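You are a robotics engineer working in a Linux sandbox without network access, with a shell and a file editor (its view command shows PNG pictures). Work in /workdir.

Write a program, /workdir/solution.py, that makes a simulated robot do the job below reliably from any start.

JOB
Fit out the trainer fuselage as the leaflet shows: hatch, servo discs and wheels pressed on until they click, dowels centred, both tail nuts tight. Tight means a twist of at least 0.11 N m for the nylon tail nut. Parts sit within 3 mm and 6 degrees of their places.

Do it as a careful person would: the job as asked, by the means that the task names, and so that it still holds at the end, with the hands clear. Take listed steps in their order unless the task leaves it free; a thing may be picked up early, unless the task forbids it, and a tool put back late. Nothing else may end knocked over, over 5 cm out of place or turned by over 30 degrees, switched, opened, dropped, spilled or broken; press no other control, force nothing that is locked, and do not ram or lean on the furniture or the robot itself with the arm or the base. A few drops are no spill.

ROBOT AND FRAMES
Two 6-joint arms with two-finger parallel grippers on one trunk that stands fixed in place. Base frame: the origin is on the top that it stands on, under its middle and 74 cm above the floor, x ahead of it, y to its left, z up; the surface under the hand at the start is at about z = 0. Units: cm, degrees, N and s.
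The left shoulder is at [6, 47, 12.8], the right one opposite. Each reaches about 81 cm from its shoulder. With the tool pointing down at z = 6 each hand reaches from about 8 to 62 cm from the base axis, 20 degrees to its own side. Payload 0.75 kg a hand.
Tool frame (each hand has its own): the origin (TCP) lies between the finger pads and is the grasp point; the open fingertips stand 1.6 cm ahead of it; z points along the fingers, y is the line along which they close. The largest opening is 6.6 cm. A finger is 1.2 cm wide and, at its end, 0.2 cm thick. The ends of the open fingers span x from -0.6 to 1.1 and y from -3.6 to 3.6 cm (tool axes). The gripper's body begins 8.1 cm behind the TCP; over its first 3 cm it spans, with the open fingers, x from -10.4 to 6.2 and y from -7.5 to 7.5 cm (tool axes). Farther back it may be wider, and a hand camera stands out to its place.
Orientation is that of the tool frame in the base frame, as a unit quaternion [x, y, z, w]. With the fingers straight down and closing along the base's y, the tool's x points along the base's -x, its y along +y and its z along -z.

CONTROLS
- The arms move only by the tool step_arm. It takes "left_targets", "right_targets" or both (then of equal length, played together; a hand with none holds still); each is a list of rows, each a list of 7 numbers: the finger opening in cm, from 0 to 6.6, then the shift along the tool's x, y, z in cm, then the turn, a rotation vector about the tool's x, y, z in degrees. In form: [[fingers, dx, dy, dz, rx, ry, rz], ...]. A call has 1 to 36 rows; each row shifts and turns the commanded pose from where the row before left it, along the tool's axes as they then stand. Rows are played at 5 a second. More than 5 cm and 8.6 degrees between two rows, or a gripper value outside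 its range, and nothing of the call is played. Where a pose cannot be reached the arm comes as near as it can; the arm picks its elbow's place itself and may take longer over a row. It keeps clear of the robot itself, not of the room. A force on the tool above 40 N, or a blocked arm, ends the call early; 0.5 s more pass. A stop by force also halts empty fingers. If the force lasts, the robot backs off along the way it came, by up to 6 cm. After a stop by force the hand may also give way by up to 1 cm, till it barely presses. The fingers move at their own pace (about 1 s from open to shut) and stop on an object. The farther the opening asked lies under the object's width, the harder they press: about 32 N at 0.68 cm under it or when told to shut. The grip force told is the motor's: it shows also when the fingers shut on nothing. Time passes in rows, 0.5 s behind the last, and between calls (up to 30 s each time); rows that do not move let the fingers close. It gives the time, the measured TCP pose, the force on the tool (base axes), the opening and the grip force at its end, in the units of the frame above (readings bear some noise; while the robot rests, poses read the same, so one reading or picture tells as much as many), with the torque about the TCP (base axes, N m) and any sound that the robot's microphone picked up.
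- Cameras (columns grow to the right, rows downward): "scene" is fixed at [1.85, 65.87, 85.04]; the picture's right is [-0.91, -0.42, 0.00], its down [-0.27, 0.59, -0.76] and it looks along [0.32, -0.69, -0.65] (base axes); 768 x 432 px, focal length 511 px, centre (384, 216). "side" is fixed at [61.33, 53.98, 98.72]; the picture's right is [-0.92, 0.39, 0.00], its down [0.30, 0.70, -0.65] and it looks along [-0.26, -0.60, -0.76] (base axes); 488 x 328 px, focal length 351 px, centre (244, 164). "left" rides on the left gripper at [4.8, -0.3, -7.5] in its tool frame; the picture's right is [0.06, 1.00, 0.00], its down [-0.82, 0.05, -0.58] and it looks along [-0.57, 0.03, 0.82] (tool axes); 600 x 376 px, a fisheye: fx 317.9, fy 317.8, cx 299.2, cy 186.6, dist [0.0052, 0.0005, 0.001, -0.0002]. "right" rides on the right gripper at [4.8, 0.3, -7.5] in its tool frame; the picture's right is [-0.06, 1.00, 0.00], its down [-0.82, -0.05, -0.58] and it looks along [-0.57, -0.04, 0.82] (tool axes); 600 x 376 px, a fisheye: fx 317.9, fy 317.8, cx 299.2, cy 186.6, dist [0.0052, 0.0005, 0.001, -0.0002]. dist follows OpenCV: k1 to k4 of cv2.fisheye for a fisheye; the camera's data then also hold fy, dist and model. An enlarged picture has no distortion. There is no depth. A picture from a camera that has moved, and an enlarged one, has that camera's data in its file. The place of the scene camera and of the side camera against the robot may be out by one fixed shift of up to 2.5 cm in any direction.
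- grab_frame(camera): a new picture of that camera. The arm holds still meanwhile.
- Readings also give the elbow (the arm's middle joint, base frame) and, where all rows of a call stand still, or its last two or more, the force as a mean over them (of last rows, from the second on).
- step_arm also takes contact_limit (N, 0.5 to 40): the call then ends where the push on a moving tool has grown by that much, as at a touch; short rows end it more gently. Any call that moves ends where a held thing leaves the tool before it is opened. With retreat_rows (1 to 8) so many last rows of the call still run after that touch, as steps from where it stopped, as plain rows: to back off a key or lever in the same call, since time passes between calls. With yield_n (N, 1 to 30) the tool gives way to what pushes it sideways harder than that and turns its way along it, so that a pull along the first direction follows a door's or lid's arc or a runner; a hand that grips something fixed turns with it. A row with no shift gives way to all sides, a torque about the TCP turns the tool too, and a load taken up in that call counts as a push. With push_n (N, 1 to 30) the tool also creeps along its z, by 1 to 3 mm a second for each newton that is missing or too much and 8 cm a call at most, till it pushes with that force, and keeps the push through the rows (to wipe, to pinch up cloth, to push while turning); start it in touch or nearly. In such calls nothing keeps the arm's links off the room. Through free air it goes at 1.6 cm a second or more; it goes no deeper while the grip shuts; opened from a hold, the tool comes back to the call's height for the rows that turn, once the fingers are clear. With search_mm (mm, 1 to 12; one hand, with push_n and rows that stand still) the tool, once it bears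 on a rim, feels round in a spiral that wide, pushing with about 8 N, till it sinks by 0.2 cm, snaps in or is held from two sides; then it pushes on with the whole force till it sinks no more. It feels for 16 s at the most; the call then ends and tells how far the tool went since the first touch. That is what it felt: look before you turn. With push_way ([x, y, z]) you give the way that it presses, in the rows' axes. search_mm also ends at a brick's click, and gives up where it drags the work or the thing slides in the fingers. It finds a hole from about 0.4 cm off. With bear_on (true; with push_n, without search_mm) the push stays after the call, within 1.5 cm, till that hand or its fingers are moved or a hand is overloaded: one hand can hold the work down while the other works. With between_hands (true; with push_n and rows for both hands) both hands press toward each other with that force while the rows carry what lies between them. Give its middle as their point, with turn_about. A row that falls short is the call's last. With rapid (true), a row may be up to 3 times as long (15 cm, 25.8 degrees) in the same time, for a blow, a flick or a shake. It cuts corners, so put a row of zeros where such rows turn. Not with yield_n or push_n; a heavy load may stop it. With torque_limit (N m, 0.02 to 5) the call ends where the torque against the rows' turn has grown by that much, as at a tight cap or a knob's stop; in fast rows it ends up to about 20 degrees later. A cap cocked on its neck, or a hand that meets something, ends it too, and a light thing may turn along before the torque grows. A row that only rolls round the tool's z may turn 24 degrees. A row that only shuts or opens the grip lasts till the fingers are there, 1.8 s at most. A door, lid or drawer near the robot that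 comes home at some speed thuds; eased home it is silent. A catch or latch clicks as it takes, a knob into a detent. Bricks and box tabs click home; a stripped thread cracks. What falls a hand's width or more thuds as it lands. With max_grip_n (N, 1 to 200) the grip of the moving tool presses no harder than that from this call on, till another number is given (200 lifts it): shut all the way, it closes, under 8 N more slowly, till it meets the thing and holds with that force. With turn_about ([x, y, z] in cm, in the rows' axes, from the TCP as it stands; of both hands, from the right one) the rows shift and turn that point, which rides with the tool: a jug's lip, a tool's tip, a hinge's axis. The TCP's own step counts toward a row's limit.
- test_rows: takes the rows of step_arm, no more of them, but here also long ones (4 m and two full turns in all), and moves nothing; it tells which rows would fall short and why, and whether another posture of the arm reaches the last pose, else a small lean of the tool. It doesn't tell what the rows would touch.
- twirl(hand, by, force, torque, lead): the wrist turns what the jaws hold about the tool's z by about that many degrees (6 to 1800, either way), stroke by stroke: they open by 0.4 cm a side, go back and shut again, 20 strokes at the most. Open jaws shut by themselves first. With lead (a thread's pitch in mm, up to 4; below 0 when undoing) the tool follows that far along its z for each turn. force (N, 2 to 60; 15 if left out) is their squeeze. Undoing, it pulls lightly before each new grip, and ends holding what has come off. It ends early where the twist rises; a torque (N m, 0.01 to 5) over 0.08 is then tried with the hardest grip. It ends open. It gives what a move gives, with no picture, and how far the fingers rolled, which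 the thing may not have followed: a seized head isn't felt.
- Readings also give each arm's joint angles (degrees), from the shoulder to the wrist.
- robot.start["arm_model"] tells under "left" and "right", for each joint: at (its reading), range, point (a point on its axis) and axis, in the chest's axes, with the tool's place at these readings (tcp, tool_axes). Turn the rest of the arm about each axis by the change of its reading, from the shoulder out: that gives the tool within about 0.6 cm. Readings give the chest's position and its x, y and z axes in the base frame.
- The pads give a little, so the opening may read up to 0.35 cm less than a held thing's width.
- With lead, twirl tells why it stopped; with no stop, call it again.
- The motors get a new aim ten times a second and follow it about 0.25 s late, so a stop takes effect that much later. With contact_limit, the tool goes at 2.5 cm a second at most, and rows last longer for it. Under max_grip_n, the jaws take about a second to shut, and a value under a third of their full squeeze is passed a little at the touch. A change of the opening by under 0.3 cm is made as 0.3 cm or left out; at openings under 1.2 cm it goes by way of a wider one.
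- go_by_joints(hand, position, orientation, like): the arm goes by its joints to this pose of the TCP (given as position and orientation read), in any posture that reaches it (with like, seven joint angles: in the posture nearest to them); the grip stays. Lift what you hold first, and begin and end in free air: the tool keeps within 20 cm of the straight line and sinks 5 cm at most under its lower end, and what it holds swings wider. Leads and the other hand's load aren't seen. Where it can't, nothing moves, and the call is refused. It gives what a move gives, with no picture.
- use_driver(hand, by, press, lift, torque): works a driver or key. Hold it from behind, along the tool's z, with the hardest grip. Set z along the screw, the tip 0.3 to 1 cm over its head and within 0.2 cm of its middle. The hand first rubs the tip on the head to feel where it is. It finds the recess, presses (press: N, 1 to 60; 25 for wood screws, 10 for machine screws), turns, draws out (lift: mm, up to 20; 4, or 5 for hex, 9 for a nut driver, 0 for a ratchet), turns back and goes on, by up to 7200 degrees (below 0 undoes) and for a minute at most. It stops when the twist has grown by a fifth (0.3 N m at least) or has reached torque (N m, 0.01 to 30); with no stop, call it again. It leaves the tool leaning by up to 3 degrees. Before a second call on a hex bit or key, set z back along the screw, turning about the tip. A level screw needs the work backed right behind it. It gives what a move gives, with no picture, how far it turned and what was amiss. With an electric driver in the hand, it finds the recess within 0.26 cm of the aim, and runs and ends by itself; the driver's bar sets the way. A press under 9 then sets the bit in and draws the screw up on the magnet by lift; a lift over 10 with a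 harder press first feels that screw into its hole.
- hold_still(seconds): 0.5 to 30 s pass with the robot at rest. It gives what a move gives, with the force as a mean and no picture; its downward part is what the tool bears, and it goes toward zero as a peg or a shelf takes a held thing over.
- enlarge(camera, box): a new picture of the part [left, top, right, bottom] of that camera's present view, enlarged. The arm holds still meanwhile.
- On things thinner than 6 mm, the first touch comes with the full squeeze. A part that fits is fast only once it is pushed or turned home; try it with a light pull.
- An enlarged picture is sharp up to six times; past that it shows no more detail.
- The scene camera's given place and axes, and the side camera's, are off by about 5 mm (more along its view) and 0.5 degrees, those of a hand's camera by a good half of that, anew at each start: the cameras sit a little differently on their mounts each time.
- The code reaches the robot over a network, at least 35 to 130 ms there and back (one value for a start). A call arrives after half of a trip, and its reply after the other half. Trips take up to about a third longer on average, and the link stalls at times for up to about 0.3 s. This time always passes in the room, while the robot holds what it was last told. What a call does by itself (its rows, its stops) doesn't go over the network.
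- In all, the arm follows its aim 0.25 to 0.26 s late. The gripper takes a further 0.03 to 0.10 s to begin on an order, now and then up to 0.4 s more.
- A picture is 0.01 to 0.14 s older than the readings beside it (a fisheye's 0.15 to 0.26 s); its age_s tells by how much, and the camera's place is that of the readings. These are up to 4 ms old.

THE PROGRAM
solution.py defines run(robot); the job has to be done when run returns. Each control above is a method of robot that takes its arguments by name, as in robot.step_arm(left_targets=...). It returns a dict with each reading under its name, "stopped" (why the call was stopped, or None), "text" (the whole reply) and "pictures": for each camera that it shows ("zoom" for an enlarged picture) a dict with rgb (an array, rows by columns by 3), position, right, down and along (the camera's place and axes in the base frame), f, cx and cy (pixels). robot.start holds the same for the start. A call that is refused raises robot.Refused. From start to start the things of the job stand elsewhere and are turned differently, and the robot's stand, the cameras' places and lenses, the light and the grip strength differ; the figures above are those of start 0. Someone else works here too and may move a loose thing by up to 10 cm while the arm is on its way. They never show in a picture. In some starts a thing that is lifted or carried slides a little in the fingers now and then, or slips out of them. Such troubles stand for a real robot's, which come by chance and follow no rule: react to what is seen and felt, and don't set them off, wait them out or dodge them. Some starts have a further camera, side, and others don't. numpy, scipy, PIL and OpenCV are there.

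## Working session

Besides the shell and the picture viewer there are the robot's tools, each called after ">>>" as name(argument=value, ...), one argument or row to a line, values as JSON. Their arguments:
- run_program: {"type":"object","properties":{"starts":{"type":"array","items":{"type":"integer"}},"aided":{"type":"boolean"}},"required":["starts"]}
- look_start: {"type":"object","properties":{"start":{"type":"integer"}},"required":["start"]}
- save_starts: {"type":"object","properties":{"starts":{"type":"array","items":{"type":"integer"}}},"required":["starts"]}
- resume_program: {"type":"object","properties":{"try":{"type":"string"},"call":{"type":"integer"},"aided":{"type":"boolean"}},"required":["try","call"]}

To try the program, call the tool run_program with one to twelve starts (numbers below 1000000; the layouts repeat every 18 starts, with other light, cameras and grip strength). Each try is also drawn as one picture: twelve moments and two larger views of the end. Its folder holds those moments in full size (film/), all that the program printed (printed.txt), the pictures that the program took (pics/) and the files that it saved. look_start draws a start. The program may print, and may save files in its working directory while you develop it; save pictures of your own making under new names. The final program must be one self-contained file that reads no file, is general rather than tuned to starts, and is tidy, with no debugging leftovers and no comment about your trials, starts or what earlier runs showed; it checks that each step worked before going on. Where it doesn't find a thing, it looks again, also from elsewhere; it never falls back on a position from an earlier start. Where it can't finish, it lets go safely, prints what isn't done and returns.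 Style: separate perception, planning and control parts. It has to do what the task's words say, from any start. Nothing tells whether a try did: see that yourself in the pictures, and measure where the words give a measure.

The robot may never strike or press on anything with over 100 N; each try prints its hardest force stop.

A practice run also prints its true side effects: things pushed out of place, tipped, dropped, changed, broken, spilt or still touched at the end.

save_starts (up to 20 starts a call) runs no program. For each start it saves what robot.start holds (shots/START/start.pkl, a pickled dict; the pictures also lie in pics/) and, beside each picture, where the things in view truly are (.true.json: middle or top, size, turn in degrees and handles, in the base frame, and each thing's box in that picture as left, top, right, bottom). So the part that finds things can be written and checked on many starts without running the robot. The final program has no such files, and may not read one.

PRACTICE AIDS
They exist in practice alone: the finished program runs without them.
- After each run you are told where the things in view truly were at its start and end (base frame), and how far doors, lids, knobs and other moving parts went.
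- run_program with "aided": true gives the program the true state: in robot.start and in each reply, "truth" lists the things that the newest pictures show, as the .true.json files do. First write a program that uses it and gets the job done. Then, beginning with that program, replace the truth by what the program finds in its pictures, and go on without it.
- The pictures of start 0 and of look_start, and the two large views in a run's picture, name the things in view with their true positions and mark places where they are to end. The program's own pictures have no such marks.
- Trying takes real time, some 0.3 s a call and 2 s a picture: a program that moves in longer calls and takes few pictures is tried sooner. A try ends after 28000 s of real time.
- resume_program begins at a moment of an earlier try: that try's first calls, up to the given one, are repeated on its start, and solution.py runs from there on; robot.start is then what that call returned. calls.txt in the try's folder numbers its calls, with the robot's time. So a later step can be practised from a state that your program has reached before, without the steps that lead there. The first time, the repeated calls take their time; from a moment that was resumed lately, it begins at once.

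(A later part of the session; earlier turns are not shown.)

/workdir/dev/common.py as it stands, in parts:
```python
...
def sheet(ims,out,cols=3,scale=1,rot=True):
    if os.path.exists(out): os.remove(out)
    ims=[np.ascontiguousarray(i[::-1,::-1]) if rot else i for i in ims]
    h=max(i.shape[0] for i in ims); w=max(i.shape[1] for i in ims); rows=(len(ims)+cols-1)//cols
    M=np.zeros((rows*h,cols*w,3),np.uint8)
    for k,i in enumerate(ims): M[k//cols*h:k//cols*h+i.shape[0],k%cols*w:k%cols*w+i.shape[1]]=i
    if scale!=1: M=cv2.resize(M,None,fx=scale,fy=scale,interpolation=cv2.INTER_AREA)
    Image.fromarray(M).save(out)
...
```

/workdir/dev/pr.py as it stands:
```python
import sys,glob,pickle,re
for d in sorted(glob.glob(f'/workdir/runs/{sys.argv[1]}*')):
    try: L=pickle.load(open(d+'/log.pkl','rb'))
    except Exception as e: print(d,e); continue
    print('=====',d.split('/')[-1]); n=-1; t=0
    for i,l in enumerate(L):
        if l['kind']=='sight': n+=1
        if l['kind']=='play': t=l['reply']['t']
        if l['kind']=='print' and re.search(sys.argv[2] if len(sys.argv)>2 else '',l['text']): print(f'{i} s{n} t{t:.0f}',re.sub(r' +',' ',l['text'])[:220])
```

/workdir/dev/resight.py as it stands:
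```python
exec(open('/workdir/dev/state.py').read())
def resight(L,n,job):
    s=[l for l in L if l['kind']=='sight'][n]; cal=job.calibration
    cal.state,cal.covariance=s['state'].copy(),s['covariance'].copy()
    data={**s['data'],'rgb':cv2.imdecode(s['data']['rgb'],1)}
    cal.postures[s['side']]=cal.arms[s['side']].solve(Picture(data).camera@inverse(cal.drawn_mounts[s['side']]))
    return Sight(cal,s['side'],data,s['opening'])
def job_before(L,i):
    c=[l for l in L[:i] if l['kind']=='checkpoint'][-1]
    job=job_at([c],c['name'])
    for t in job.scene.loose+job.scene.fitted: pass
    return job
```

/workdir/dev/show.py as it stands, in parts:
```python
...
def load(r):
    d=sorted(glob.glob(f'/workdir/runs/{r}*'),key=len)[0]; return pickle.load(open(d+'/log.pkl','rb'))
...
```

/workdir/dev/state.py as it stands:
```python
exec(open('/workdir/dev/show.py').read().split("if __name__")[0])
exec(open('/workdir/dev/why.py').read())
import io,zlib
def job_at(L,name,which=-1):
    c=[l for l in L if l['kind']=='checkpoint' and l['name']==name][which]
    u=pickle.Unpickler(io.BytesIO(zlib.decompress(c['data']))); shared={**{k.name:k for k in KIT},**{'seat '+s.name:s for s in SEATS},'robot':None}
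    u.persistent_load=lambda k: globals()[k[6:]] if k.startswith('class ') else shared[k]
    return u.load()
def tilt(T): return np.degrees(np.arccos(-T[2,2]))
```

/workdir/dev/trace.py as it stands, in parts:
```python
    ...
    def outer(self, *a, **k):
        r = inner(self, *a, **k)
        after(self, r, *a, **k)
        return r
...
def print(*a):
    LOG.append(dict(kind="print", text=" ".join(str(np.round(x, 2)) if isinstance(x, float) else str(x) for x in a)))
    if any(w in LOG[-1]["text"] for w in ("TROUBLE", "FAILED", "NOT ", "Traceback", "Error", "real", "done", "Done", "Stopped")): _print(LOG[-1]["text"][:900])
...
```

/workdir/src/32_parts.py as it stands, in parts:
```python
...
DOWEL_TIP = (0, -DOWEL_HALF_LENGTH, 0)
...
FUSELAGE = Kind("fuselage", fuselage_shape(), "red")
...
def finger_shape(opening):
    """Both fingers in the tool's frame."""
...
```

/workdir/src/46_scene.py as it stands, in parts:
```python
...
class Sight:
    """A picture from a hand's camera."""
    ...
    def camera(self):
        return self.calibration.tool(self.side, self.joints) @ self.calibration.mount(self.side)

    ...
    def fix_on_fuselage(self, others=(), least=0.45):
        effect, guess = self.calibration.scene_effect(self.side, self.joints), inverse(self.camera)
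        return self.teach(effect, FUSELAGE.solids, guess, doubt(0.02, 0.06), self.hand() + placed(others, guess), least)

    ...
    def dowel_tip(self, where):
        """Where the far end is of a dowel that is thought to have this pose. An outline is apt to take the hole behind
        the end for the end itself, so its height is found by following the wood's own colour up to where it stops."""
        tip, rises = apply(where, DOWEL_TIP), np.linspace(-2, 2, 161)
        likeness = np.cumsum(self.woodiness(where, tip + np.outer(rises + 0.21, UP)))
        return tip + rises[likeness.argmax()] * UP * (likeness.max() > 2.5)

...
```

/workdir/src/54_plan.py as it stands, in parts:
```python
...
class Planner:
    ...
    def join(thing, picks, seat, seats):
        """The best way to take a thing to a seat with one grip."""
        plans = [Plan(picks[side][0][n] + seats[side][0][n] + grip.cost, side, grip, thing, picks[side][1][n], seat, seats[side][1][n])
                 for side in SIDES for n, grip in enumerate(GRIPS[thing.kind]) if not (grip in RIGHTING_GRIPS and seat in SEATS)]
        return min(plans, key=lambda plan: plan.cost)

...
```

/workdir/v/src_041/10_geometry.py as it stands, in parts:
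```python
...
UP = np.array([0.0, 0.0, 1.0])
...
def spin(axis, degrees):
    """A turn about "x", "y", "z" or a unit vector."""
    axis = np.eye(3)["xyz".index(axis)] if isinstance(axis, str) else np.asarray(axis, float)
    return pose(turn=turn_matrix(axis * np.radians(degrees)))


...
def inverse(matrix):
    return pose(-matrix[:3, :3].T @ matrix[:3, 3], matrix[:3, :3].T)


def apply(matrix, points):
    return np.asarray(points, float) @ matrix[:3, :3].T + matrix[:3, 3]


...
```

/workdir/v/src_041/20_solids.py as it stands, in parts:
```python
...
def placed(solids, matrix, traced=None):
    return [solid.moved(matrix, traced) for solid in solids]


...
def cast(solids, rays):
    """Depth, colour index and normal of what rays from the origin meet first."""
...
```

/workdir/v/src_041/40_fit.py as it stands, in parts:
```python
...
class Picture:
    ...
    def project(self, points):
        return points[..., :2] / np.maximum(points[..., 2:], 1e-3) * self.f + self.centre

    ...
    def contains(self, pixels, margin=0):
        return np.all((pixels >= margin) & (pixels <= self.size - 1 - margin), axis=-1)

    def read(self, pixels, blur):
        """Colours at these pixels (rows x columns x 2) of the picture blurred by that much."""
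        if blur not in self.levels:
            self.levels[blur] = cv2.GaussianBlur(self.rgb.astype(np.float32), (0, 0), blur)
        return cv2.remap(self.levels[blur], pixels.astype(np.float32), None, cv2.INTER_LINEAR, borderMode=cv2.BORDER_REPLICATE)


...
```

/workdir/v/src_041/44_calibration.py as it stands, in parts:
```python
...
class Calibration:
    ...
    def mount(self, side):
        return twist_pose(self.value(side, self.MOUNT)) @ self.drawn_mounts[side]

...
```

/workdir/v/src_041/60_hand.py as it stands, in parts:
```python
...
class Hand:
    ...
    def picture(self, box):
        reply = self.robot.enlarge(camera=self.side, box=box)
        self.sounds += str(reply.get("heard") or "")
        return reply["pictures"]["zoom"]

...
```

>>> run_program(
  starts=[63,56,55,58],
)

```text
start 63: the program ran to its end; ended at 348 s after 226 calls; force stops 0; side effects: none; picture: runs/043_start63/film.png
truly, at the start (base frame, cm): fuel tank middle [33.4, 32.6, 1.9], turned -105.0 degrees; receiver pack middle [23.1, -16.3, 1.4], turned -91.0 degrees; radio receiver middle [33.6, -11.6, 0.9], turned -92.0 degrees; tray servo middle [23.4, -22.0, 2.1], turned -56.0 degrees; tray servo middle [22.9, -27.6, 2.1], turned -76.0 degrees; tray servo middle [35.9, -38.6, 2.1], turned -112.0 degrees; wing dowel middle [30.5, -1.1, 1.9], turned -58.0 degrees; wing dowel middle [32.2, -3.8, 1.9], turned -58.0 degrees; tailplane middle [48.4, -57.5, 2.1], turned -90.0 degrees; tail fin middle [59.8, 30.1, 5.6], turned -111.0 degrees; tank hatch middle [16.4, 3.2, 1.1], turned -73.0 degrees; servo disc middle [31.0, -17.1, 0.5], turned -75.0 degrees; servo disc middle [32.7, -23.3, 0.5], turned -116.0 degrees; servo disc middle [35.3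, -28.8, 0.5], turned -85.0 degrees; nylon tail nut middle [16.9, -36.3, 0.6], turned -66.0 degrees; nylon tail nut middle [32.9, -47.7, 0.6], turned -57.0 degrees
truly, at the end (base frame, cm): fuel tank middle [44.0, 6.2, 10.1], turned -90.0 degrees; receiver pack middle [44.0, -3.5, 11.0], turned -90.0 degrees; radio receiver middle [44.0, -8.5, 11.5], turned -90.0 degrees; tray servo middle [44.0, -17.4, 10.9], turned -90.0 degrees; tray servo middle [44.0, -13.0, 10.9], turned -90.0 degrees; tray servo middle [44.0, -21.8, 10.9], turned -90.0 degrees; wing dowel middle [30.5, -1.1, 1.9], turned -58.0 degrees; wing dowel middle [32.2, -3.8, 1.9], turned -58.0 degrees; tailplane middle [48.4, -57.5, 2.1], turned -90.0 degrees; tail fin middle [59.8, 30.1, 5.6], turned -111.0 degrees; tank hatch middle [44.0, 6.3, 13.7], turned -90.0 degrees; servo disc middle [31.0, -17.1, 0.5], turned -75.0 degrees; servo disc middle [32.7, -23.3, 0.5], turned -116.0 degrees; servo disc middle [35.3, -28.8, 0.5], turned -85.0 degrees; nylon tail nut middle [16.9, -36.3, 0.6], turned -66.0 degrees; nylon tail nut middle [32.9, -47.7, 0.6], turned -57.0 degrees
done servos
real 535 cpu 68

start 56: the program ran to its end; ended at 278 s after 144 calls; force stops 0; side effects: none; picture: runs/043_start56/film.png
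truly, at the start (base frame, cm): fuel tank middle [33.4, 33.2, 1.9], turned -94.0 degrees; receiver pack middle [21.8, -8.0, 1.4], turned -72.0 degrees; radio receiver middle [29.2, -11.6, 0.9], turned -88.0 degrees; tray servo middle [21.1, -15.1, 2.1], turned -91.0 degrees; tray servo middle [26.7, -32.4, 2.1], turned -85.0 degrees; tray servo middle [21.8, -19.6, 2.1], turned -68.0 degrees; wing dowel middle [24.8, 5.2, 1.9], turned -111.0 degrees; wing dowel middle [23.6, 2.2, 1.9], turned -111.0 degrees; tailplane middle [33.6, -52.2, 2.1], turned -93.0 degrees; tail fin middle [49.5, 24.4, 5.6], turned -80.0 degrees; tank hatch middle [19.3, 16.2, 1.1], turned -106.0 degrees; servo disc middle [30.0, -16.5, 0.5], turned -72.0 degrees; servo disc middle [29.3, -20.9, 0.5], turned -91.0 degrees; servo disc middle [33.7, -31.0, 0.5], turned -97.0 degrees; nylon tail nut middle [15.6, -21.7, 0.6], turned -109.0 degrees; nylon tail nut middle [12.3, -26.0, 0.6], turned -55.0 degrees
truly, at the end (base frame, cm): fuel tank middle [33.4, 33.2, 1.9], turned -94.0 degrees; receiver pack middle [21.8, -8.0, 1.4], turned -72.0 degrees; radio receiver middle [29.2, -11.6, 0.9], turned -88.0 degrees; tray servo middle [39.0, -8.0, 10.9], turned -90.0 degrees; tray servo middle [39.0, -12.4, 10.9], turned -90.0 degrees; tray servo middle [39.0, -16.8, 10.9], turned -90.0 degrees; wing dowel middle [24.8, 5.2, 1.9], turned -111.0 degrees; wing dowel middle [23.6, 2.2, 1.9], turned -111.0 degrees; tailplane middle [33.6, -52.2, 2.1], turned -93.0 degrees; tail fin middle [49.5, 24.4, 5.6], turned -80.0 degrees; tank hatch middle [19.3, 16.2, 1.1], turned -106.0 degrees; servo disc middle [30.0, -16.5, 0.5], turned -72.0 degrees; servo disc middle [29.3, -20.9, 0.5], turned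 -91.0 degrees; servo disc middle [33.7, -31.0, 0.5], turned -97.0 degrees; nylon tail nut middle [15.6, -21.7, 0.6], turned -109.0 degrees; nylon tail nut middle [12.3, -26.0, 0.6], turned -55.0 degrees
done laying None [(array([-32.7,  17.7,   2. ]), array([0., 0., 1.])), (array([-37.2,  17.2,   2.1]), array([-0., -0.,  1.])), (array([-49.9,  12.3,   2.1]), array([0., 0., 1.]))]
done dropping [(array([-32.7,  17.7,   2. ]), array([0., 0., 1.])), (array([-49.9,  12.3,   2.1]), array([0., 0., 1.])), (array([-20.9,  25.7,   1. ]), array([-0.9, -0.3, -0. ]))]
done servos
real 456 cpu 81

start 55: the program ran to its end; ended at 304 s after 163 calls; force stops 0; side effects: none; picture: runs/043_start55/film.png
truly, at the start (base frame, cm): fuel tank middle [25.5, 26.7, 1.9], turned -122.0 degrees; receiver pack middle [18.5, -21.0, 1.4], turned -85.0 degrees; radio receiver middle [25.7, -14.0, 0.9], turned -60.0 degrees; tray servo middle [17.4, -25.6, 2.1], turned -89.0 degrees; tray servo middle [17.3, -31.3, 2.1], turned -109.0 degrees; tray servo middle [32.3, -46.6, 2.1], turned -75.0 degrees; wing dowel middle [26.5, -3.6, 1.9], turned -77.0 degrees; wing dowel middle [27.2, -6.8, 1.9], turned -77.0 degrees; tailplane middle [24.1, -63.4, 2.1], turned -84.0 degrees; tail fin middle [57.0, 17.5, 5.6], turned -86.0 degrees; tank hatch middle [22.3, 12.1, 1.1], turned -99.0 degrees; servo disc middle [23.7, -25.6, 0.5], turned -88.0 degrees; servo disc middle [28.6, -30.9, 0.5], turned -103.0 degrees; servo disc middle [28.3, -36.7, 0.5], turned -122.0 degrees; nylon tail nut middle [20.4, -42.1, 0.6], turned -71.0 degrees; nylon tail nut middle [18.0, -53.1, 0.6], turned -68.0 degrees
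truly, at the end (base frame, cm): fuel tank middle [25.5, 26.7, 1.9], turned -122.0 degrees; receiver pack middle [18.5, -21.0, 1.4], turned -85.0 degrees; radio receiver middle [25.7, -14.0, 0.9], turned -60.0 degrees; tray servo middle [39.1, -18.0, 10.9], turned -90.0 degrees; tray servo middle [39.1, -22.4, 10.9], turned -90.0 degrees; tray servo middle [39.0, -26.8, 10.9], turned -90.0 degrees; wing dowel middle [26.5, -3.6, 1.9], turned -77.0 degrees; wing dowel middle [27.2, -6.8, 1.9], turned -77.0 degrees; tailplane middle [24.1, -63.4, 2.1], turned -84.0 degrees; tail fin middle [57.0, 17.5, 5.6], turned -86.0 degrees; tank hatch middle [22.3, 12.1, 1.1], turned -99.0 degrees; servo disc middle [23.7, -25.6, 0.5], turned -88.0 degrees; servo disc middle [28.6, -30.9, 0.5], turned -103.0 degrees; servo disc middle [28.3, -36.7, 0.5], turned -122.0 degrees; nylon tail nut middle [20.4, -42.1, 0.6], turned -71.0 degrees; nylon tail nut middle [18.0, -53.1, 0.6], turned -68.0 degrees
done laying None [(array([-38.8,  21.7,   2.1]), array([ 0., -0.,  1.])), (array([-54.1,   6.7,   2.1]), array([0., 0., 1.])), (array([-33.1,  21.6,   2.1]), array([0., 0., 1.]))]
done dropping [(array([-38.8,  21.7,   2.1]), array([ 0., -0.,  1.])), (array([-33.1,  21.6,   2.1]), array([0., 0., 1.])), (array([-19.1,  28.3,   0.9]), array([ 1. , -0.1, -0. ]))]
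done servos
real 486 cpu 87

start 58: the program ran to its end; ended at 102 s after 36 calls; force stops 0; side effects: fu servo1 is still touched; picture: runs/043_start58/film.png
truly, at the start (base frame, cm): fuel tank middle [36.5, 19.7, 1.9], turned -116.0 degrees; receiver pack middle [26.5, -25.9, 1.4], turned -78.0 degrees; radio receiver middle [33.8, -26.2, 0.9], turned -117.0 degrees; tray servo middle [20.4, -30.7, 2.1], turned -92.0 degrees; tray servo middle [24.5, -38.1, 2.1], turned -82.0 degrees; tray servo middle [25.4, -44.4, 2.1], turned -77.0 degrees; wing dowel middle [32.8, -11.0, 1.9], turned -94.0 degrees; wing dowel middle [32.5, -14.2, 1.9], turned -94.0 degrees; tailplane middle [26.7, -62.8, 2.1], turned -97.0 degrees; tail fin middle [61.1, 8.6, 5.6], turned -111.0 degrees; tank hatch middle [19.9, -6.6, 1.1], turned -95.0 degrees; servo disc middle [34.3, -32.0, 0.5], turned -74.0 degrees; servo disc middle [28.3, -30.8, 0.5], turned -93.0 degrees; servo disc middle [34.3, -42.5, 0.5], turned -113.0 degrees; nylon tail nut middle [33.9, -51.9, 0.6], turned -122.0 degrees; nylon tail nut middle [25.7, -54.9, 0.6], turned -96.0 degrees
truly, at the end (base frame, cm): fuel tank middle [36.5, 19.7, 1.9], turned -116.0 degrees; receiver pack middle [26.5, -25.9, 1.4], turned -78.0 degrees; radio receiver middle [33.8, -26.2, 0.9], turned -117.0 degrees; tray servo middle [20.4, -30.7, 2.1], turned -92.0 degrees; tray servo middle [24.2, -38.0, 6.1], turned -82.0 degrees; tray servo middle [25.4, -44.4, 2.1], turned -77.0 degrees; wing dowel middle [32.8, -11.0, 1.9], turned -94.0 degrees; wing dowel middle [32.5, -14.2, 1.9], turned -94.0 degrees; tailplane middle [26.7, -62.8, 2.1], turned -97.0 degrees; tail fin middle [61.1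, 8.6, 5.6], turned -111.0 degrees; tank hatch middle [19.9, -6.6, 1.1], turned -95.0 degrees; servo disc middle [34.3, -32.0, 0.5], turned -74.0 degrees; servo disc middle [28.3, -30.8, 0.5], turned -93.0 degrees; servo disc middle [34.3, -42.5, 0.5], turned -113.0 degrees; nylon tail nut middle [33.9, -51.9, 0.6], turned -122.0 degrees; nylon tail nut middle [25.7, -54.9, 0.6], turned -96.0 degrees
done laying None [(array([-46.8,  18.6,   2.1]), array([0., 0., 1.])), (array([-40.5,  19.5,   2.1]), array([-0.,  0.,  1.])), (array([-33. ,  23.6,   2. ]), array([-0.,  0.,  1.]))]
Traceback (most recent call last):
  File "solution.py", line 2600, in run
    globals().get("experiment", _run)(Counted(robot))
    ~~~~~~~~~~~~~~~~~~~~~~~~~~~~~~~~~^^^^^^^^^^^^^^^^
  File "solution.py", line 2627, in experiment
    job.move(hand, shift(z=6) @ plan.seat.pose @ spin("y", 24) @ plan.grip.tool)
    ~~~~~~~~^^^^^^^^^^^^^^^^^^^^^^^^^^^^^^^^^^^^^^^^^^^^^^^^^^^^^^^^^^^^^^^^^^^^
  File "solution.py", line 2176, in move
    raise OutOfReach
<run_path>.OutOfReach: out of reach

real 210 cpu 53
```

```bash
cd /workdir; python dev/pr.py 043_start5[56] '' | cut -c1-170 | grep -v "try 0\|short" | head -60
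```

```text
===== 043_start55
41 s10 t64 done laying None [(array([-38.8, 21.7, 2.1]), array([ 0., -0., 1.])), (array([-54.1, 6.7, 2.1]), array([0., 0., 1.])), (array([-33.1, 21.6, 2.1]), array([0., 0
57 s11 t107 servo grip miss [ 0.18 -0.05 -0.06] width -0.1 tilt 22.78 right 33.0
70 s12 t122 done dropping [(array([-38.8, 21.7, 2.1]), array([ 0., -0., 1.])), (array([-33.1, 21.6, 2.1]), array([0., 0., 1.])), (array([-19.1, 28.3, 0.9]), array([ 1. , 
86 s13 t136 servo grip miss [-0.05 0.06 -0.07] width -0.1 tilt 7.47 right 33.0
90 s14 t138 held 0.87 [ 0. -0.01 0.04 -0.94 0.2 0.09]
94 s15 t144 held 0.89 [-0. 0. 0.01 -0.04 -0.3 -0.16]
101 s16 t144 held 0.86 [ 0. -0. -0.01 -0.13 0.01 -0.04]
109 s17 t144 held 0.87 [-0. 0. 0. 0.07 -0.12 -0.02]
135 s19 t168 servo grip miss [ 0.04 0.1 -0.11] width -0.1 tilt 14.99 right 32.8
139 s20 t170 held 0.85 [ 0.02 -0.01 0.02 -0.65 -0.29 -0.03]
144 s21 t176 held 0.8 [ 0.01 0. -0.01 0.08 -0.08 -0.01]
152 s22 t176 held 0.81 [ 0. -0. -0. 0.06 -0.14 -0.01]
161 s23 t176 held 0.83 [-0. -0. 0.01 0.09 0.14 0.04]
187 s25 t214 servo grip miss [-0.01 -0.1 -0.05] width -0.12 tilt 10.43 right 32.8
191 s26 t215 held 0.89 [-0.01 -0. -0.02 -0.08 -0.24 0.23]
195 s27 t219 held 0.91 [ 0. -0. -0. 0.06 -0.09 0.04]
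202 s28 t219 held 0.91 [ 0. 0. 0. -0.02 0.12 -0.01]
232 s30 t248 servo grip miss [ 0.01 0.02 -0. ] width -0.12 tilt 45.24 right 32.8
237 s31 t250 held 0.82 [ 0.07 0. 0.03 -0.21 0.1 0.31]
242 s32 t256 held 0.8 [ 0.01 -0.01 -0.01 -0.26 -0.64 -0.13]
250 s33 t256 held 0.78 [ 0. 0. 0. -0.01 0.18 -0.06]
280 s35 t280 servo grip miss [-0.02 0.13 -0.26] width -0.1 tilt 7.34 right 33.2
285 s36 t282 held 0.82 [-0.03 0. 0.02 -0.37 -0.03 0.15]
289 s37 t287 held 0.85 [ 0.01 -0.01 0. -0.12 -0.22 0.06]
296 s38 t287 held 0.86 [-0.01 -0. 0.01 -0.05 0.11 -0. ]
305 s39 t287 held 0.84 [ 0. 0. -0.01 0.01 -0.13 0.03]
317 s40 t300 done servos
319 s40 t304 real 486 cpu 87
===== 043_start56
41 s10 t61 done laying None [(array([-32.7, 17.7, 2. ]), array([0., 0., 1.])), (array([-37.2, 17.2, 2.1]), array([-0., -0., 1.])), (array([-49.9, 12.3, 2.1]), array([0., 
56 s11 t101 servo grip miss [-0.07 -0.01 -0.1 ] width -0.11 tilt 0.25 right 32.6
74 s12 t125 done dropping [(array([-32.7, 17.7, 2. ]), array([0., 0., 1.])), (array([-49.9, 12.3, 2.1]), array([0., 0., 1.])), (array([-20.9, 25.7, 1. ]), array([-0.9, -0
92 s13 t150 servo grip miss [-0.04 -0.03 -0.07] width -0.11 tilt 7.41 right 32.9
96 s14 t151 held 0.86 [-0.13 -0.01 -0.02 0.4 -0.34 0.09]
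101 s15 t156 held 0.81 [-0.01 -0. 0.02 -0.06 -0.01 0.03]
109 s16 t156 held 0.84 [-0.03 -0.01 0. 0.19 -0.61 0.03]
118 s17 t156 held 0.77 [-0.01 -0. 0.02 -0.24 0.55 -0.06]
144 s19 t179 servo grip miss [ 0.01 0.06 -0.09] width -0.11 tilt 7.27 right 33.1
149 s20 t181 held 0.76 [-0.12 -0.02 -0.04 0.23 0.24 0.42]
154 s21 t187 held 0.76 [ 0. 0. -0.01 -0.13 0.17 -0.01]
162 s22 t187 held 0.75 [-0.01 -0. 0.01 -0.29 -0.03 -0.03]
170 s22 t196 wiggled [-0. 0.16 -0.64]
174 s23 t196 held 0.71 [-0.01 -0. 0.02 0.3 -0.32 -0.09]
201 s25 t220 servo grip miss [ 0.12 -0.05 0.04] width -0.12 tilt 45.52 right 33.2
206 s26 t222 held 0.78 [-0.24 -0.03 0.1 -0.22 -0.5 0.27]
211 s27 t230 held 0.78 [ 0.02 0. 0.01 0.25 -0.03 -0.05]
219 s28 t230 held 0.77 [-0. -0. 0. 0.01 -0.04 0.04]
252 s30 t255 servo grip miss [-0.11 0.09 -0.12] width -0.11 tilt 7.19 right 33.2
257 s31 t257 held 0.84 [-0.02 -0.03 -0. -0.62 0.05 0.37]
261 s32 t262 held 0.88 [ 0.01 0.01 -0.01 -0.04 0.18 -0.05]
268 s33 t262 held 0.87 [-0.01 0. 0.02 0.35 -0.06 0.07]
276 s34 t262 held 0.87 [ 0.01 0. -0.01 -0.01 -0.02 -0.05]
287 s35 t273 done servos
289 s35 t278 real 456 cpu 81
```

```bash
cd /workdir && python dev/pr.py 041_start55 'tailplane|nudg|dragged' | cut -c1-200; python dev/pr.py 041_start65 'dowel|tip|wiggled|held' | cut -c1-150 | sed -n '1,200p' | awk '/dowel grip/{f=1} f' | head -70
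```

```text
===== 041_start55
780 s88 t594 nudging [-71.21 14.85 1.8 ] 5.52 [-74.23 4.85 3.19] [-0.66 -0.25 -0.71] [ 0.05 -0.13 0.06]
787 s89 t605 dragged to [-70.27 14.98 1.81] 6.46 due [-70.33 14.99 1.8 ] 13.02
800 s90 t614 nudging [-70.3 14.96 1.78] 6.51 [-74.06 4.81 2.73] [-0.66 -0.26 -0.71] [0.02 0.02 0.02]
807 s91 t624 dragged to [-70.34 15.47 1.77] 18.1 due [-69.43 15.12 1.78] 14.01
811 s92 t632 tailplane TROUBLE it lies where no hand can get at it
819 s94 t652 tailplane TROUBLE it lies where no hand can get at it
836 s96 t678 nudging [-70.2 15.57 1.77] 17.49 [-71.28 4.74 3.12] [-0.25 -0.08 -0.97] [ 0.09 -0.03 -0.03]
843 s97 t688 dragged to [-69.42 15.95 1.65] 22.27 due [-69.59 15.79 1.77] 22.94
858 s98 t700 tailplane grip miss [ 0.12 0.03 -0.09] width -0.1 tilt 14.86 right 33.5
877 s101 t708 tailplane try 0 miss [ 0.1 0. -0.17]
891 s103 t720 tailplane short -0.16 
897 s104 t722 tailplane seen 0.92 short, aside 0.11 0.08 angle 0.33
682 s76 t546 dowel grip miss [ 0.03 -0.04 -0.11] width -0.15 tilt 20.04 right 30.1
687 s77 t548 held 0.74 [-0.03 -0.02 -0.01 0.78 -1.17 -0.71]
692 s78 t550 held 0.7 [-0.02 0.01 -0.03 0.62 -2.95 -0.35]
694 s78 t550 tip [-0. 0. -0.]
701 s79 t550 held 0.73 [-0.02 0.01 -0.02 0.69 -2.5 -0.54]
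703 s79 t550 tip [ 0. -0. 0.]
706 s79 t550 front dowel try 0 miss [ 0.21 0.13 -0.05]
710 s79 t559 wiggled [ 0.39 0.12 -0.4 ]
717 s80 t559 held 0.64 [ 0.01 0.01 -0.01 -0.01 -2.9 0.04]
719 s80 t559 tip [0. 0. 0.]
727 s81 t559 held 0.66 [-0.01 0.01 -0. -0.03 -1.07 -0.17]
729 s81 t559 tip [ 0. 0. -0.]
732 s81 t559 front dowel try 1 miss [0.13 0.02 0.03]
736 s81 t571 wiggled [ 0.34 -0.01 -0.19]
743 s82 t571 held 0.66 [ 0.01 0. -0. -0.11 -1.54 0.07]
745 s82 t571 tip [0. 0. 0.]
748 s82 t571 front dowel try 2 miss [ 0.03 -0.03 0.02]
752 s82 t580 wiggled [ 0.28 -0.07 -0.05]
759 s83 t580 held 0.67 [ 0.01 0. 0. -0.04 -0.13 -0.06]
761 s83 t580 tip [ 0. -0. 0.]
769 s84 t580 held 0.66 [ 0. 0. 0. -0.28 0.55 -0.01]
771 s84 t580 tip [0. 0. 0.]
774 s84 t580 front dowel try 3 miss [ 0.03 -0.03 -0.11]
778 s84 t593 wiggled [ 0.27 -0.06 -0.16]
785 s85 t593 held 0.65 [ 0.01 -0. 0. -0.24 -0.45 0.08]
787 s85 t593 tip [-0. 0. 0.]
790 s85 t593 front dowel try 4 miss [ 0.08 -0.02 0.02]
794 s85 t602 wiggled [ 0.27 -0.05 -0.15]
801 s86 t602 held 0.64 [ 0.01 -0. 0.01 -0.38 -0.6 -0.15]
803 s86 t602 tip [ 0. -0. 0.]
806 s86 t602 front dowel try 5 miss [ 0.09 -0.02 -0.01]
810 s86 t611 wiggled [ 0.33 -0.07 -0.2 ]
825 s87 t611 held 0.61 [ 0.01 0. 0. -0.01 -0.78 0.14]
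827 s87 t611 tip [ 0. -0. -0.]
830 s87 t611 front dowel try 6 miss [ 0.06 -0.04 -0.04]
834 s87 t620 wiggled [ 0.35 -0.1 -0.11]
849 s88 t620 held 0.62 [ 0.02 -0. 0. -0.82 -0.74 -0.23]
851 s88 t620 tip [0. 0. 0.]
859 s89 t620 held 0.63 [ 0.01 0. 0. -0.56 0.63 0.07]
861 s89 t620 tip [0. 0. 0.]
869 s90 t620 held 0.64 [ 0. -0. 0. -0.06 0.46 0.04]
871 s90 t620 tip [0. 0. 0.]
874 s90 t620 front dowel try 7 miss [-0. -0.09 0.02]
878 s90 t636 wiggled [ 0.14 -0.09 -0.2 ]
879 s90 t636 front dowel TROUBLE it does not go in at [-15.11 16.33 1.92] from [-15.11 16.33 1.92]
885 s91 t641 held 0.82 [ 0.03 -0.02 0.01 -0.11 0.73 0.14]
893 s92 t641 held 0.83 [ 0.01 -0.02 -0.01 0.64 -2.04 0.44]
907 s93 t654 front dowel NOT SEATED
927 s94 t677 dowel grip miss [ 0.11 -0.21 -0.17] width -0.15 tilt 19.85 left 30.2
932 s95 t678 held 0.81 [-0.01 -0. -0. -0.29 -0.89 -0.18]
937 s96 t681 held 0.81 [ 0.01 0.01 -0.01 -0.74 0.13 0.37]
939 s96 t681 tip [ 0. -0. -0.05]
946 s97 t681 held 0.83 [ 0. -0. -0. 0.04 -1.07 -0.02]
948 s97 t681 tip [-0. 0. -0.1]
956 s98 t681 held 0.84 [ 0.01 0. -0. -0.35 0.03 0.16]
958 s98 t681 tip [0. 0. 0.03]
961 s98 t681 front dowel try 0 miss [ 0.01 0.05 -0.03]
965 s98 t693 wiggled [ 0.21 -1.13 0.13]
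986 s101 t707 front dowel short 0.08
998 s102 t723 front dowel seen 0.7 short, aside 0.03 0.04 angle 0.47
1018 s103 t733 dowel grip miss [-0.01 -0.01 -0.1 ] width -0.15 tilt 19.8 right 29.8
1023 s104 t735 held 0.71 [-0.05 -0.02 -0.03 0.24 1. -0.23]
1028 s105 t740 held 0.73 [ 0.01 0.01 0. 0.03 -1.09 0.14]
1030 s105 t740 tip [-0. -0. 0.]
1037 s106 t740 held 0.7 [0. 0. 0. 0.15 0.03 0.02]
1039 s106 t740 tip [-0. 0. 0.]
1042 s106 t740 rear dowel try 0 miss [ 0.2 0.13 -0.06]
1062 s109 t759 rear dowel short 0.08
1073 s110 t766 rear dowel seen 0.81 short, aside -0.13 0.08 angle 0.52
1093 s112 t780 held 0.89 [-0.03 -0. 0.08 -0.21 -0.21 -0.3 ]
```

```bash
cd /workdir && python dev/show.py 041_start65 p 77 78 79 81 84 106; cat > /tmp/t3.py <<'EOF'
exec(open('/workdir/dev/resight.py').read())
L=load('041_start65'); job=job_at(L,'front dowel')
for n in (78,79,81,84,97,106):
    s=resight(L,n,job)
    f=[l for l in L if l['kind']=='fit' and l['sight']==n and l['name']=='dowel']
    f=max(f,key=lambda l:l['quality'])
    s.fix_on_fuselage(); where=s.camera@f['pose']
    if where[1,1]<0: where=where@spin('z',180)
    hues,shown=s.hues(apply(where,np.outer(np.linspace(-5,3,60),(0,1,0))))
    print(n,s.side,[round(l['quality'],2) for l in L if l['kind']=='fit' and l['sight']==n],apply(where,DOWEL_TIP),shown.sum(),hues[shown][::6].round(2).T)
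EOF
python /tmp/t3.py
```

```text
78 right [np.float64(0.7), np.float64(0.6), np.float64(0.76)] [-13.36   5.89  12.71] 29 [[0.32 0.31 0.31 0.3  0.3 ]
 [0.42 0.43 0.39 0.39 0.38]]
79 right [np.float64(0.73), np.float64(0.61), np.float64(0.77)] [-13.37   4.6   12.65] 23 [[0.31 0.31 0.3  0.31]
 [0.42 0.41 0.39 0.38]]
81 right [np.float64(0.66), np.float64(0.68), np.float64(0.75)] [-13.27   4.68  12.98] 16 [[0.31 0.3  0.3 ]
 [0.43 0.39 0.38]]
84 right [np.float64(0.66), np.float64(0.68), np.float64(0.84)] [-13.43   4.77  12.19] 16 [[0.31 0.29 0.3 ]
 [0.43 0.4  0.38]]
97 left [np.float64(0.83), np.float64(0.84), np.float64(0.8)] [-13.45   4.68  12.45] 60 [[0.31 0.31 0.33 0.32 0.31 0.31 0.3  0.29 0.3  0.29]
 [0.4  0.4  0.41 0.4  0.4  0.42 0.4  0.37 0.37 0.37]]
106 right [np.float64(0.7), np.float64(0.56), np.float64(0.91)] [-37.56   4.67  12.01] 40 [[0.32 0.32 0.32 0.3  0.3  0.29 0.3 ]
 [0.42 0.42 0.41 0.41 0.4  0.4  0.39]]
```

View /workdir/v/a.png

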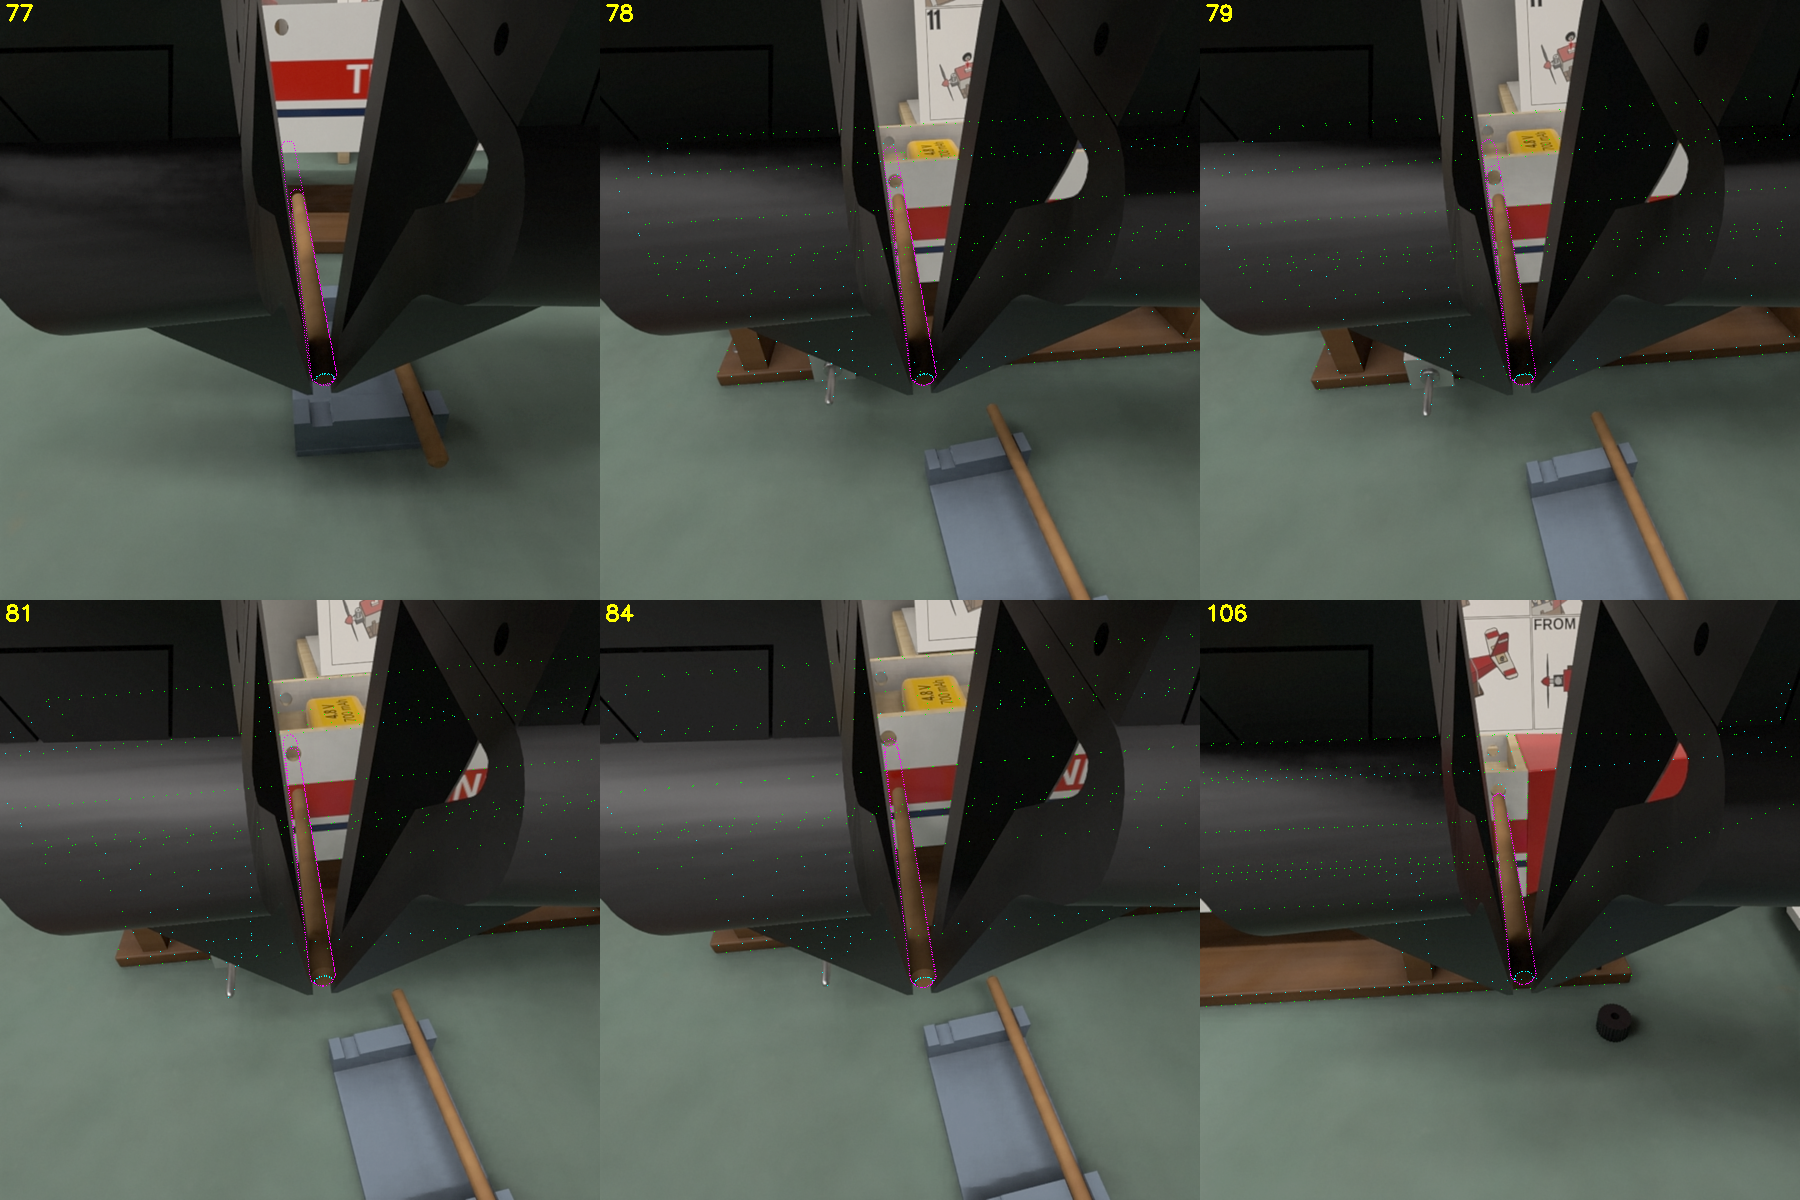

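```bash
cd /workdir && cat > /tmp/t4.py <<'EOF'
exec(open('/workdir/dev/resight.py').read())
old=Sight.hues
def new(self, points):
    view, fingers = inverse(self.camera), placed(finger_shape(self.opening), inverse(self.calibration.mount(self.side)))
    pixels = self.picture.project(apply(view, points + np.array([[(x, 0, 0)] for x in (-0.07, 0, 0.07)])))
    colours = self.picture.read(pixels, 0.8).mean(0)
    clear = lambda solids: cast(solids, apply(view, points))[0] > 0.985
    shown = clear(placed(FUSELAGE.solids, view)) & (clear(fingers) | (colours.max(1) > 95))
    return -np.diff(np.log(colours + 15)), shown & self.picture.contains(pixels[1], 1)
crops=[]
for run in sys.argv[1:]:
    L=load(run)
    try: job=job_at(L,'front dowel')
    except Exception: continue
    out=[]
    S=[l for l in L if l['kind']=='sight']
    for n,sg in enumerate(S):
        f=[l for l in L if l['kind']=='fit' and l['sight']==n and l['name']=='dowel']
        if not f or not ('take_bearings' in sg['by'] or 'line_up' in sg['by']): continue
        s=resight(L,n,job); f=max(f,key=lambda l:l['quality'])
        if n+1<len(S): s.calibration.state=S[n+1]['state'].copy()
        where=s.camera@f['pose']
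        if where[1,1]<0: where=where@spin('z',180)
        if abs(where[2,3]-12)>2: continue
        tip=apply(where,DOWEL_TIP)
        Sight.hues=old; a=s.dowel_tip(where); Sight.hues=new; b=s.dowel_tip(where)
        out.append(f"{n}{s.side[0]}:{a[2]-tip[2]:.2f}"+(f"->{b[2]-tip[2]:.2f}" if abs(a[2]-b[2])>.04 else ''))
        if abs(a[2]-b[2])>.04:
            px=[s.picture.project(apply(inverse(s.camera),p+.21*UP)) for p in (a,b)]
            x,y=np.rint(px[1]).astype(int); im=cv2.resize(np.pad(s.picture.rgb,((60,60),(60,60),(0,0)))[y+20:y+100,x+35:x+85],None,fx=3,fy=3)
            for p,c in zip(px,((255,0,255),(0,255,0))): cv2.circle(im,tuple(int(v) for v in (p-[x-25,y-40]+.5)*3),2,c,-1)
            crops.append(im)
    print(run,' '.join(out),flush=True)
if crops: sheet(crops[:48],'/workdir/v/b_%s.png'%sys.argv[1][:3],12)
EOF
(timeout 400 python /tmp/t4.py $(ls runs | grep ^038_) > /tmp/o1.txt 2>&1 &) ; timeout 400 python /tmp/t4.py $(ls runs | grep ^041_); sleep 3; cat /tmp/o1.txt; ls v/b_0*
```

```text
041_start54 76r:-0.05 77r:0.00 79r:-0.03 84r:-0.03 85r:-0.38 87r:0.00
041_start55 72r:-0.05 73r:-0.07 75r:-0.03 80r:-0.05 81r:-0.03 82r:0.00 83r:0.00 85r:-0.03
041_start56 71l:0.00 72l:-0.32 74l:-0.03 75l:-0.07 80r:-0.05 81r:-0.03 83r:0.05
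041_start57 70l:-0.03 71l:-0.25 73l:-0.03 78r:-0.05 79r:-0.03 81r:0.00
041_start58 76r:-0.05 77r:-0.03 78r:0.00 80r:-0.03 85r:-0.05 86r:-0.03 87r:0.00 89r:-0.03
041_start59 73r:-0.05 74r:-0.03 75r:-0.25 76r:0.00 78r:0.00 83r:-0.03 84r:-0.30 86r:0.10 87r:0.05
041_start60 73l:-0.05 74l:-0.03 76l:-0.03 81r:0.00 82r:-0.03 83r:-0.03 84r:-0.38 86r:0.03
041_start61 71r:-0.03 72r:-0.20 73r:-0.25 74r:-0.18 76r:-0.05 81r:-0.05 82r:-0.03 83r:0.00 85r:0.07
041_start62 70l:-0.05 71l:-0.20 73l:-0.05 78r:-0.05 79r:-0.03 81r:-0.05
041_start64 74r:-0.05 75r:-0.17 76r:-0.03 77r:-0.03 79r:-0.03 80r:-0.05 88r:-0.05 89r:-0.17 90r:0.00 91r:-0.03 93r:-0.03
041_start65 78r:0.00->-0.88 79r:0.00->-1.45 80r:0.00->-1.80 81r:0.00 82r:0.00 83r:0.00 84r:0.00 85r:0.00 86r:0.00 87r:0.00->-0.97 88r:0.00 89r:0.00 90r:0.00 96l:-0.05 97l:-0.12 98l:0.00 100l:-0.03 105r:0.00 106r:0.00 108r:0.00->0.10
038_start42 72l:-0.05 73l:-0.45 75l:-0.03 80r:-0.05 81r:0.00 82r:-0.03 84r:0.00
038_start43 73r:-0.05 74r:-0.10 75r:-0.15 76r:0.00 77r:0.00 79r:-0.03 80r:-0.05 81r:-0.05 86r:-0.05 87r:-0.12 89r:0.07
038_start44 70l:-0.05 71l:-0.28 73l:-0.03 78r:-0.05 79r:0.00 81r:0.05
038_start45 71r:-0.05 72r:-0.03 73r:-0.20 74r:-0.12 76r:-0.05 81r:-0.05 82r:-0.35 84r:0.03
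038_start46 70r:-0.05 71r:-0.03 72r:-0.22 74r:-0.05 79r:-0.03 80r:0.00 82r:0.10
038_start47 75r:-0.05 76r:-0.03 78r:-0.03 83r:-0.05 84r:0.00 86r:0.05
038_start48 73r:0.00 74r:-0.03 76r:-0.03 81r:-0.03 82r:0.00 83r:-0.32 84r:-0.03 86r:0.03
038_start49 69l:-0.03 70l:-0.03 72l:-0.03 77r:-0.07 78r:-0.03 80r:0.08
038_start50 75l:-0.05 76l:-0.18 78l:-0.05 83r:0.00 84r:-0.03 86r:0.10
038_start51 73r:-0.03 74r:-0.05 75r:-0.17 77r:-0.03 82r:-0.03 83r:-0.22 85r:0.00
038_start52 71l:-0.05 72l:-0.22 74l:-0.03 75l:-0.03 76l:-0.07 81r:-0.05 82r:-0.03 83r:-0.03 85r:-0.03
v/b_041.png
```

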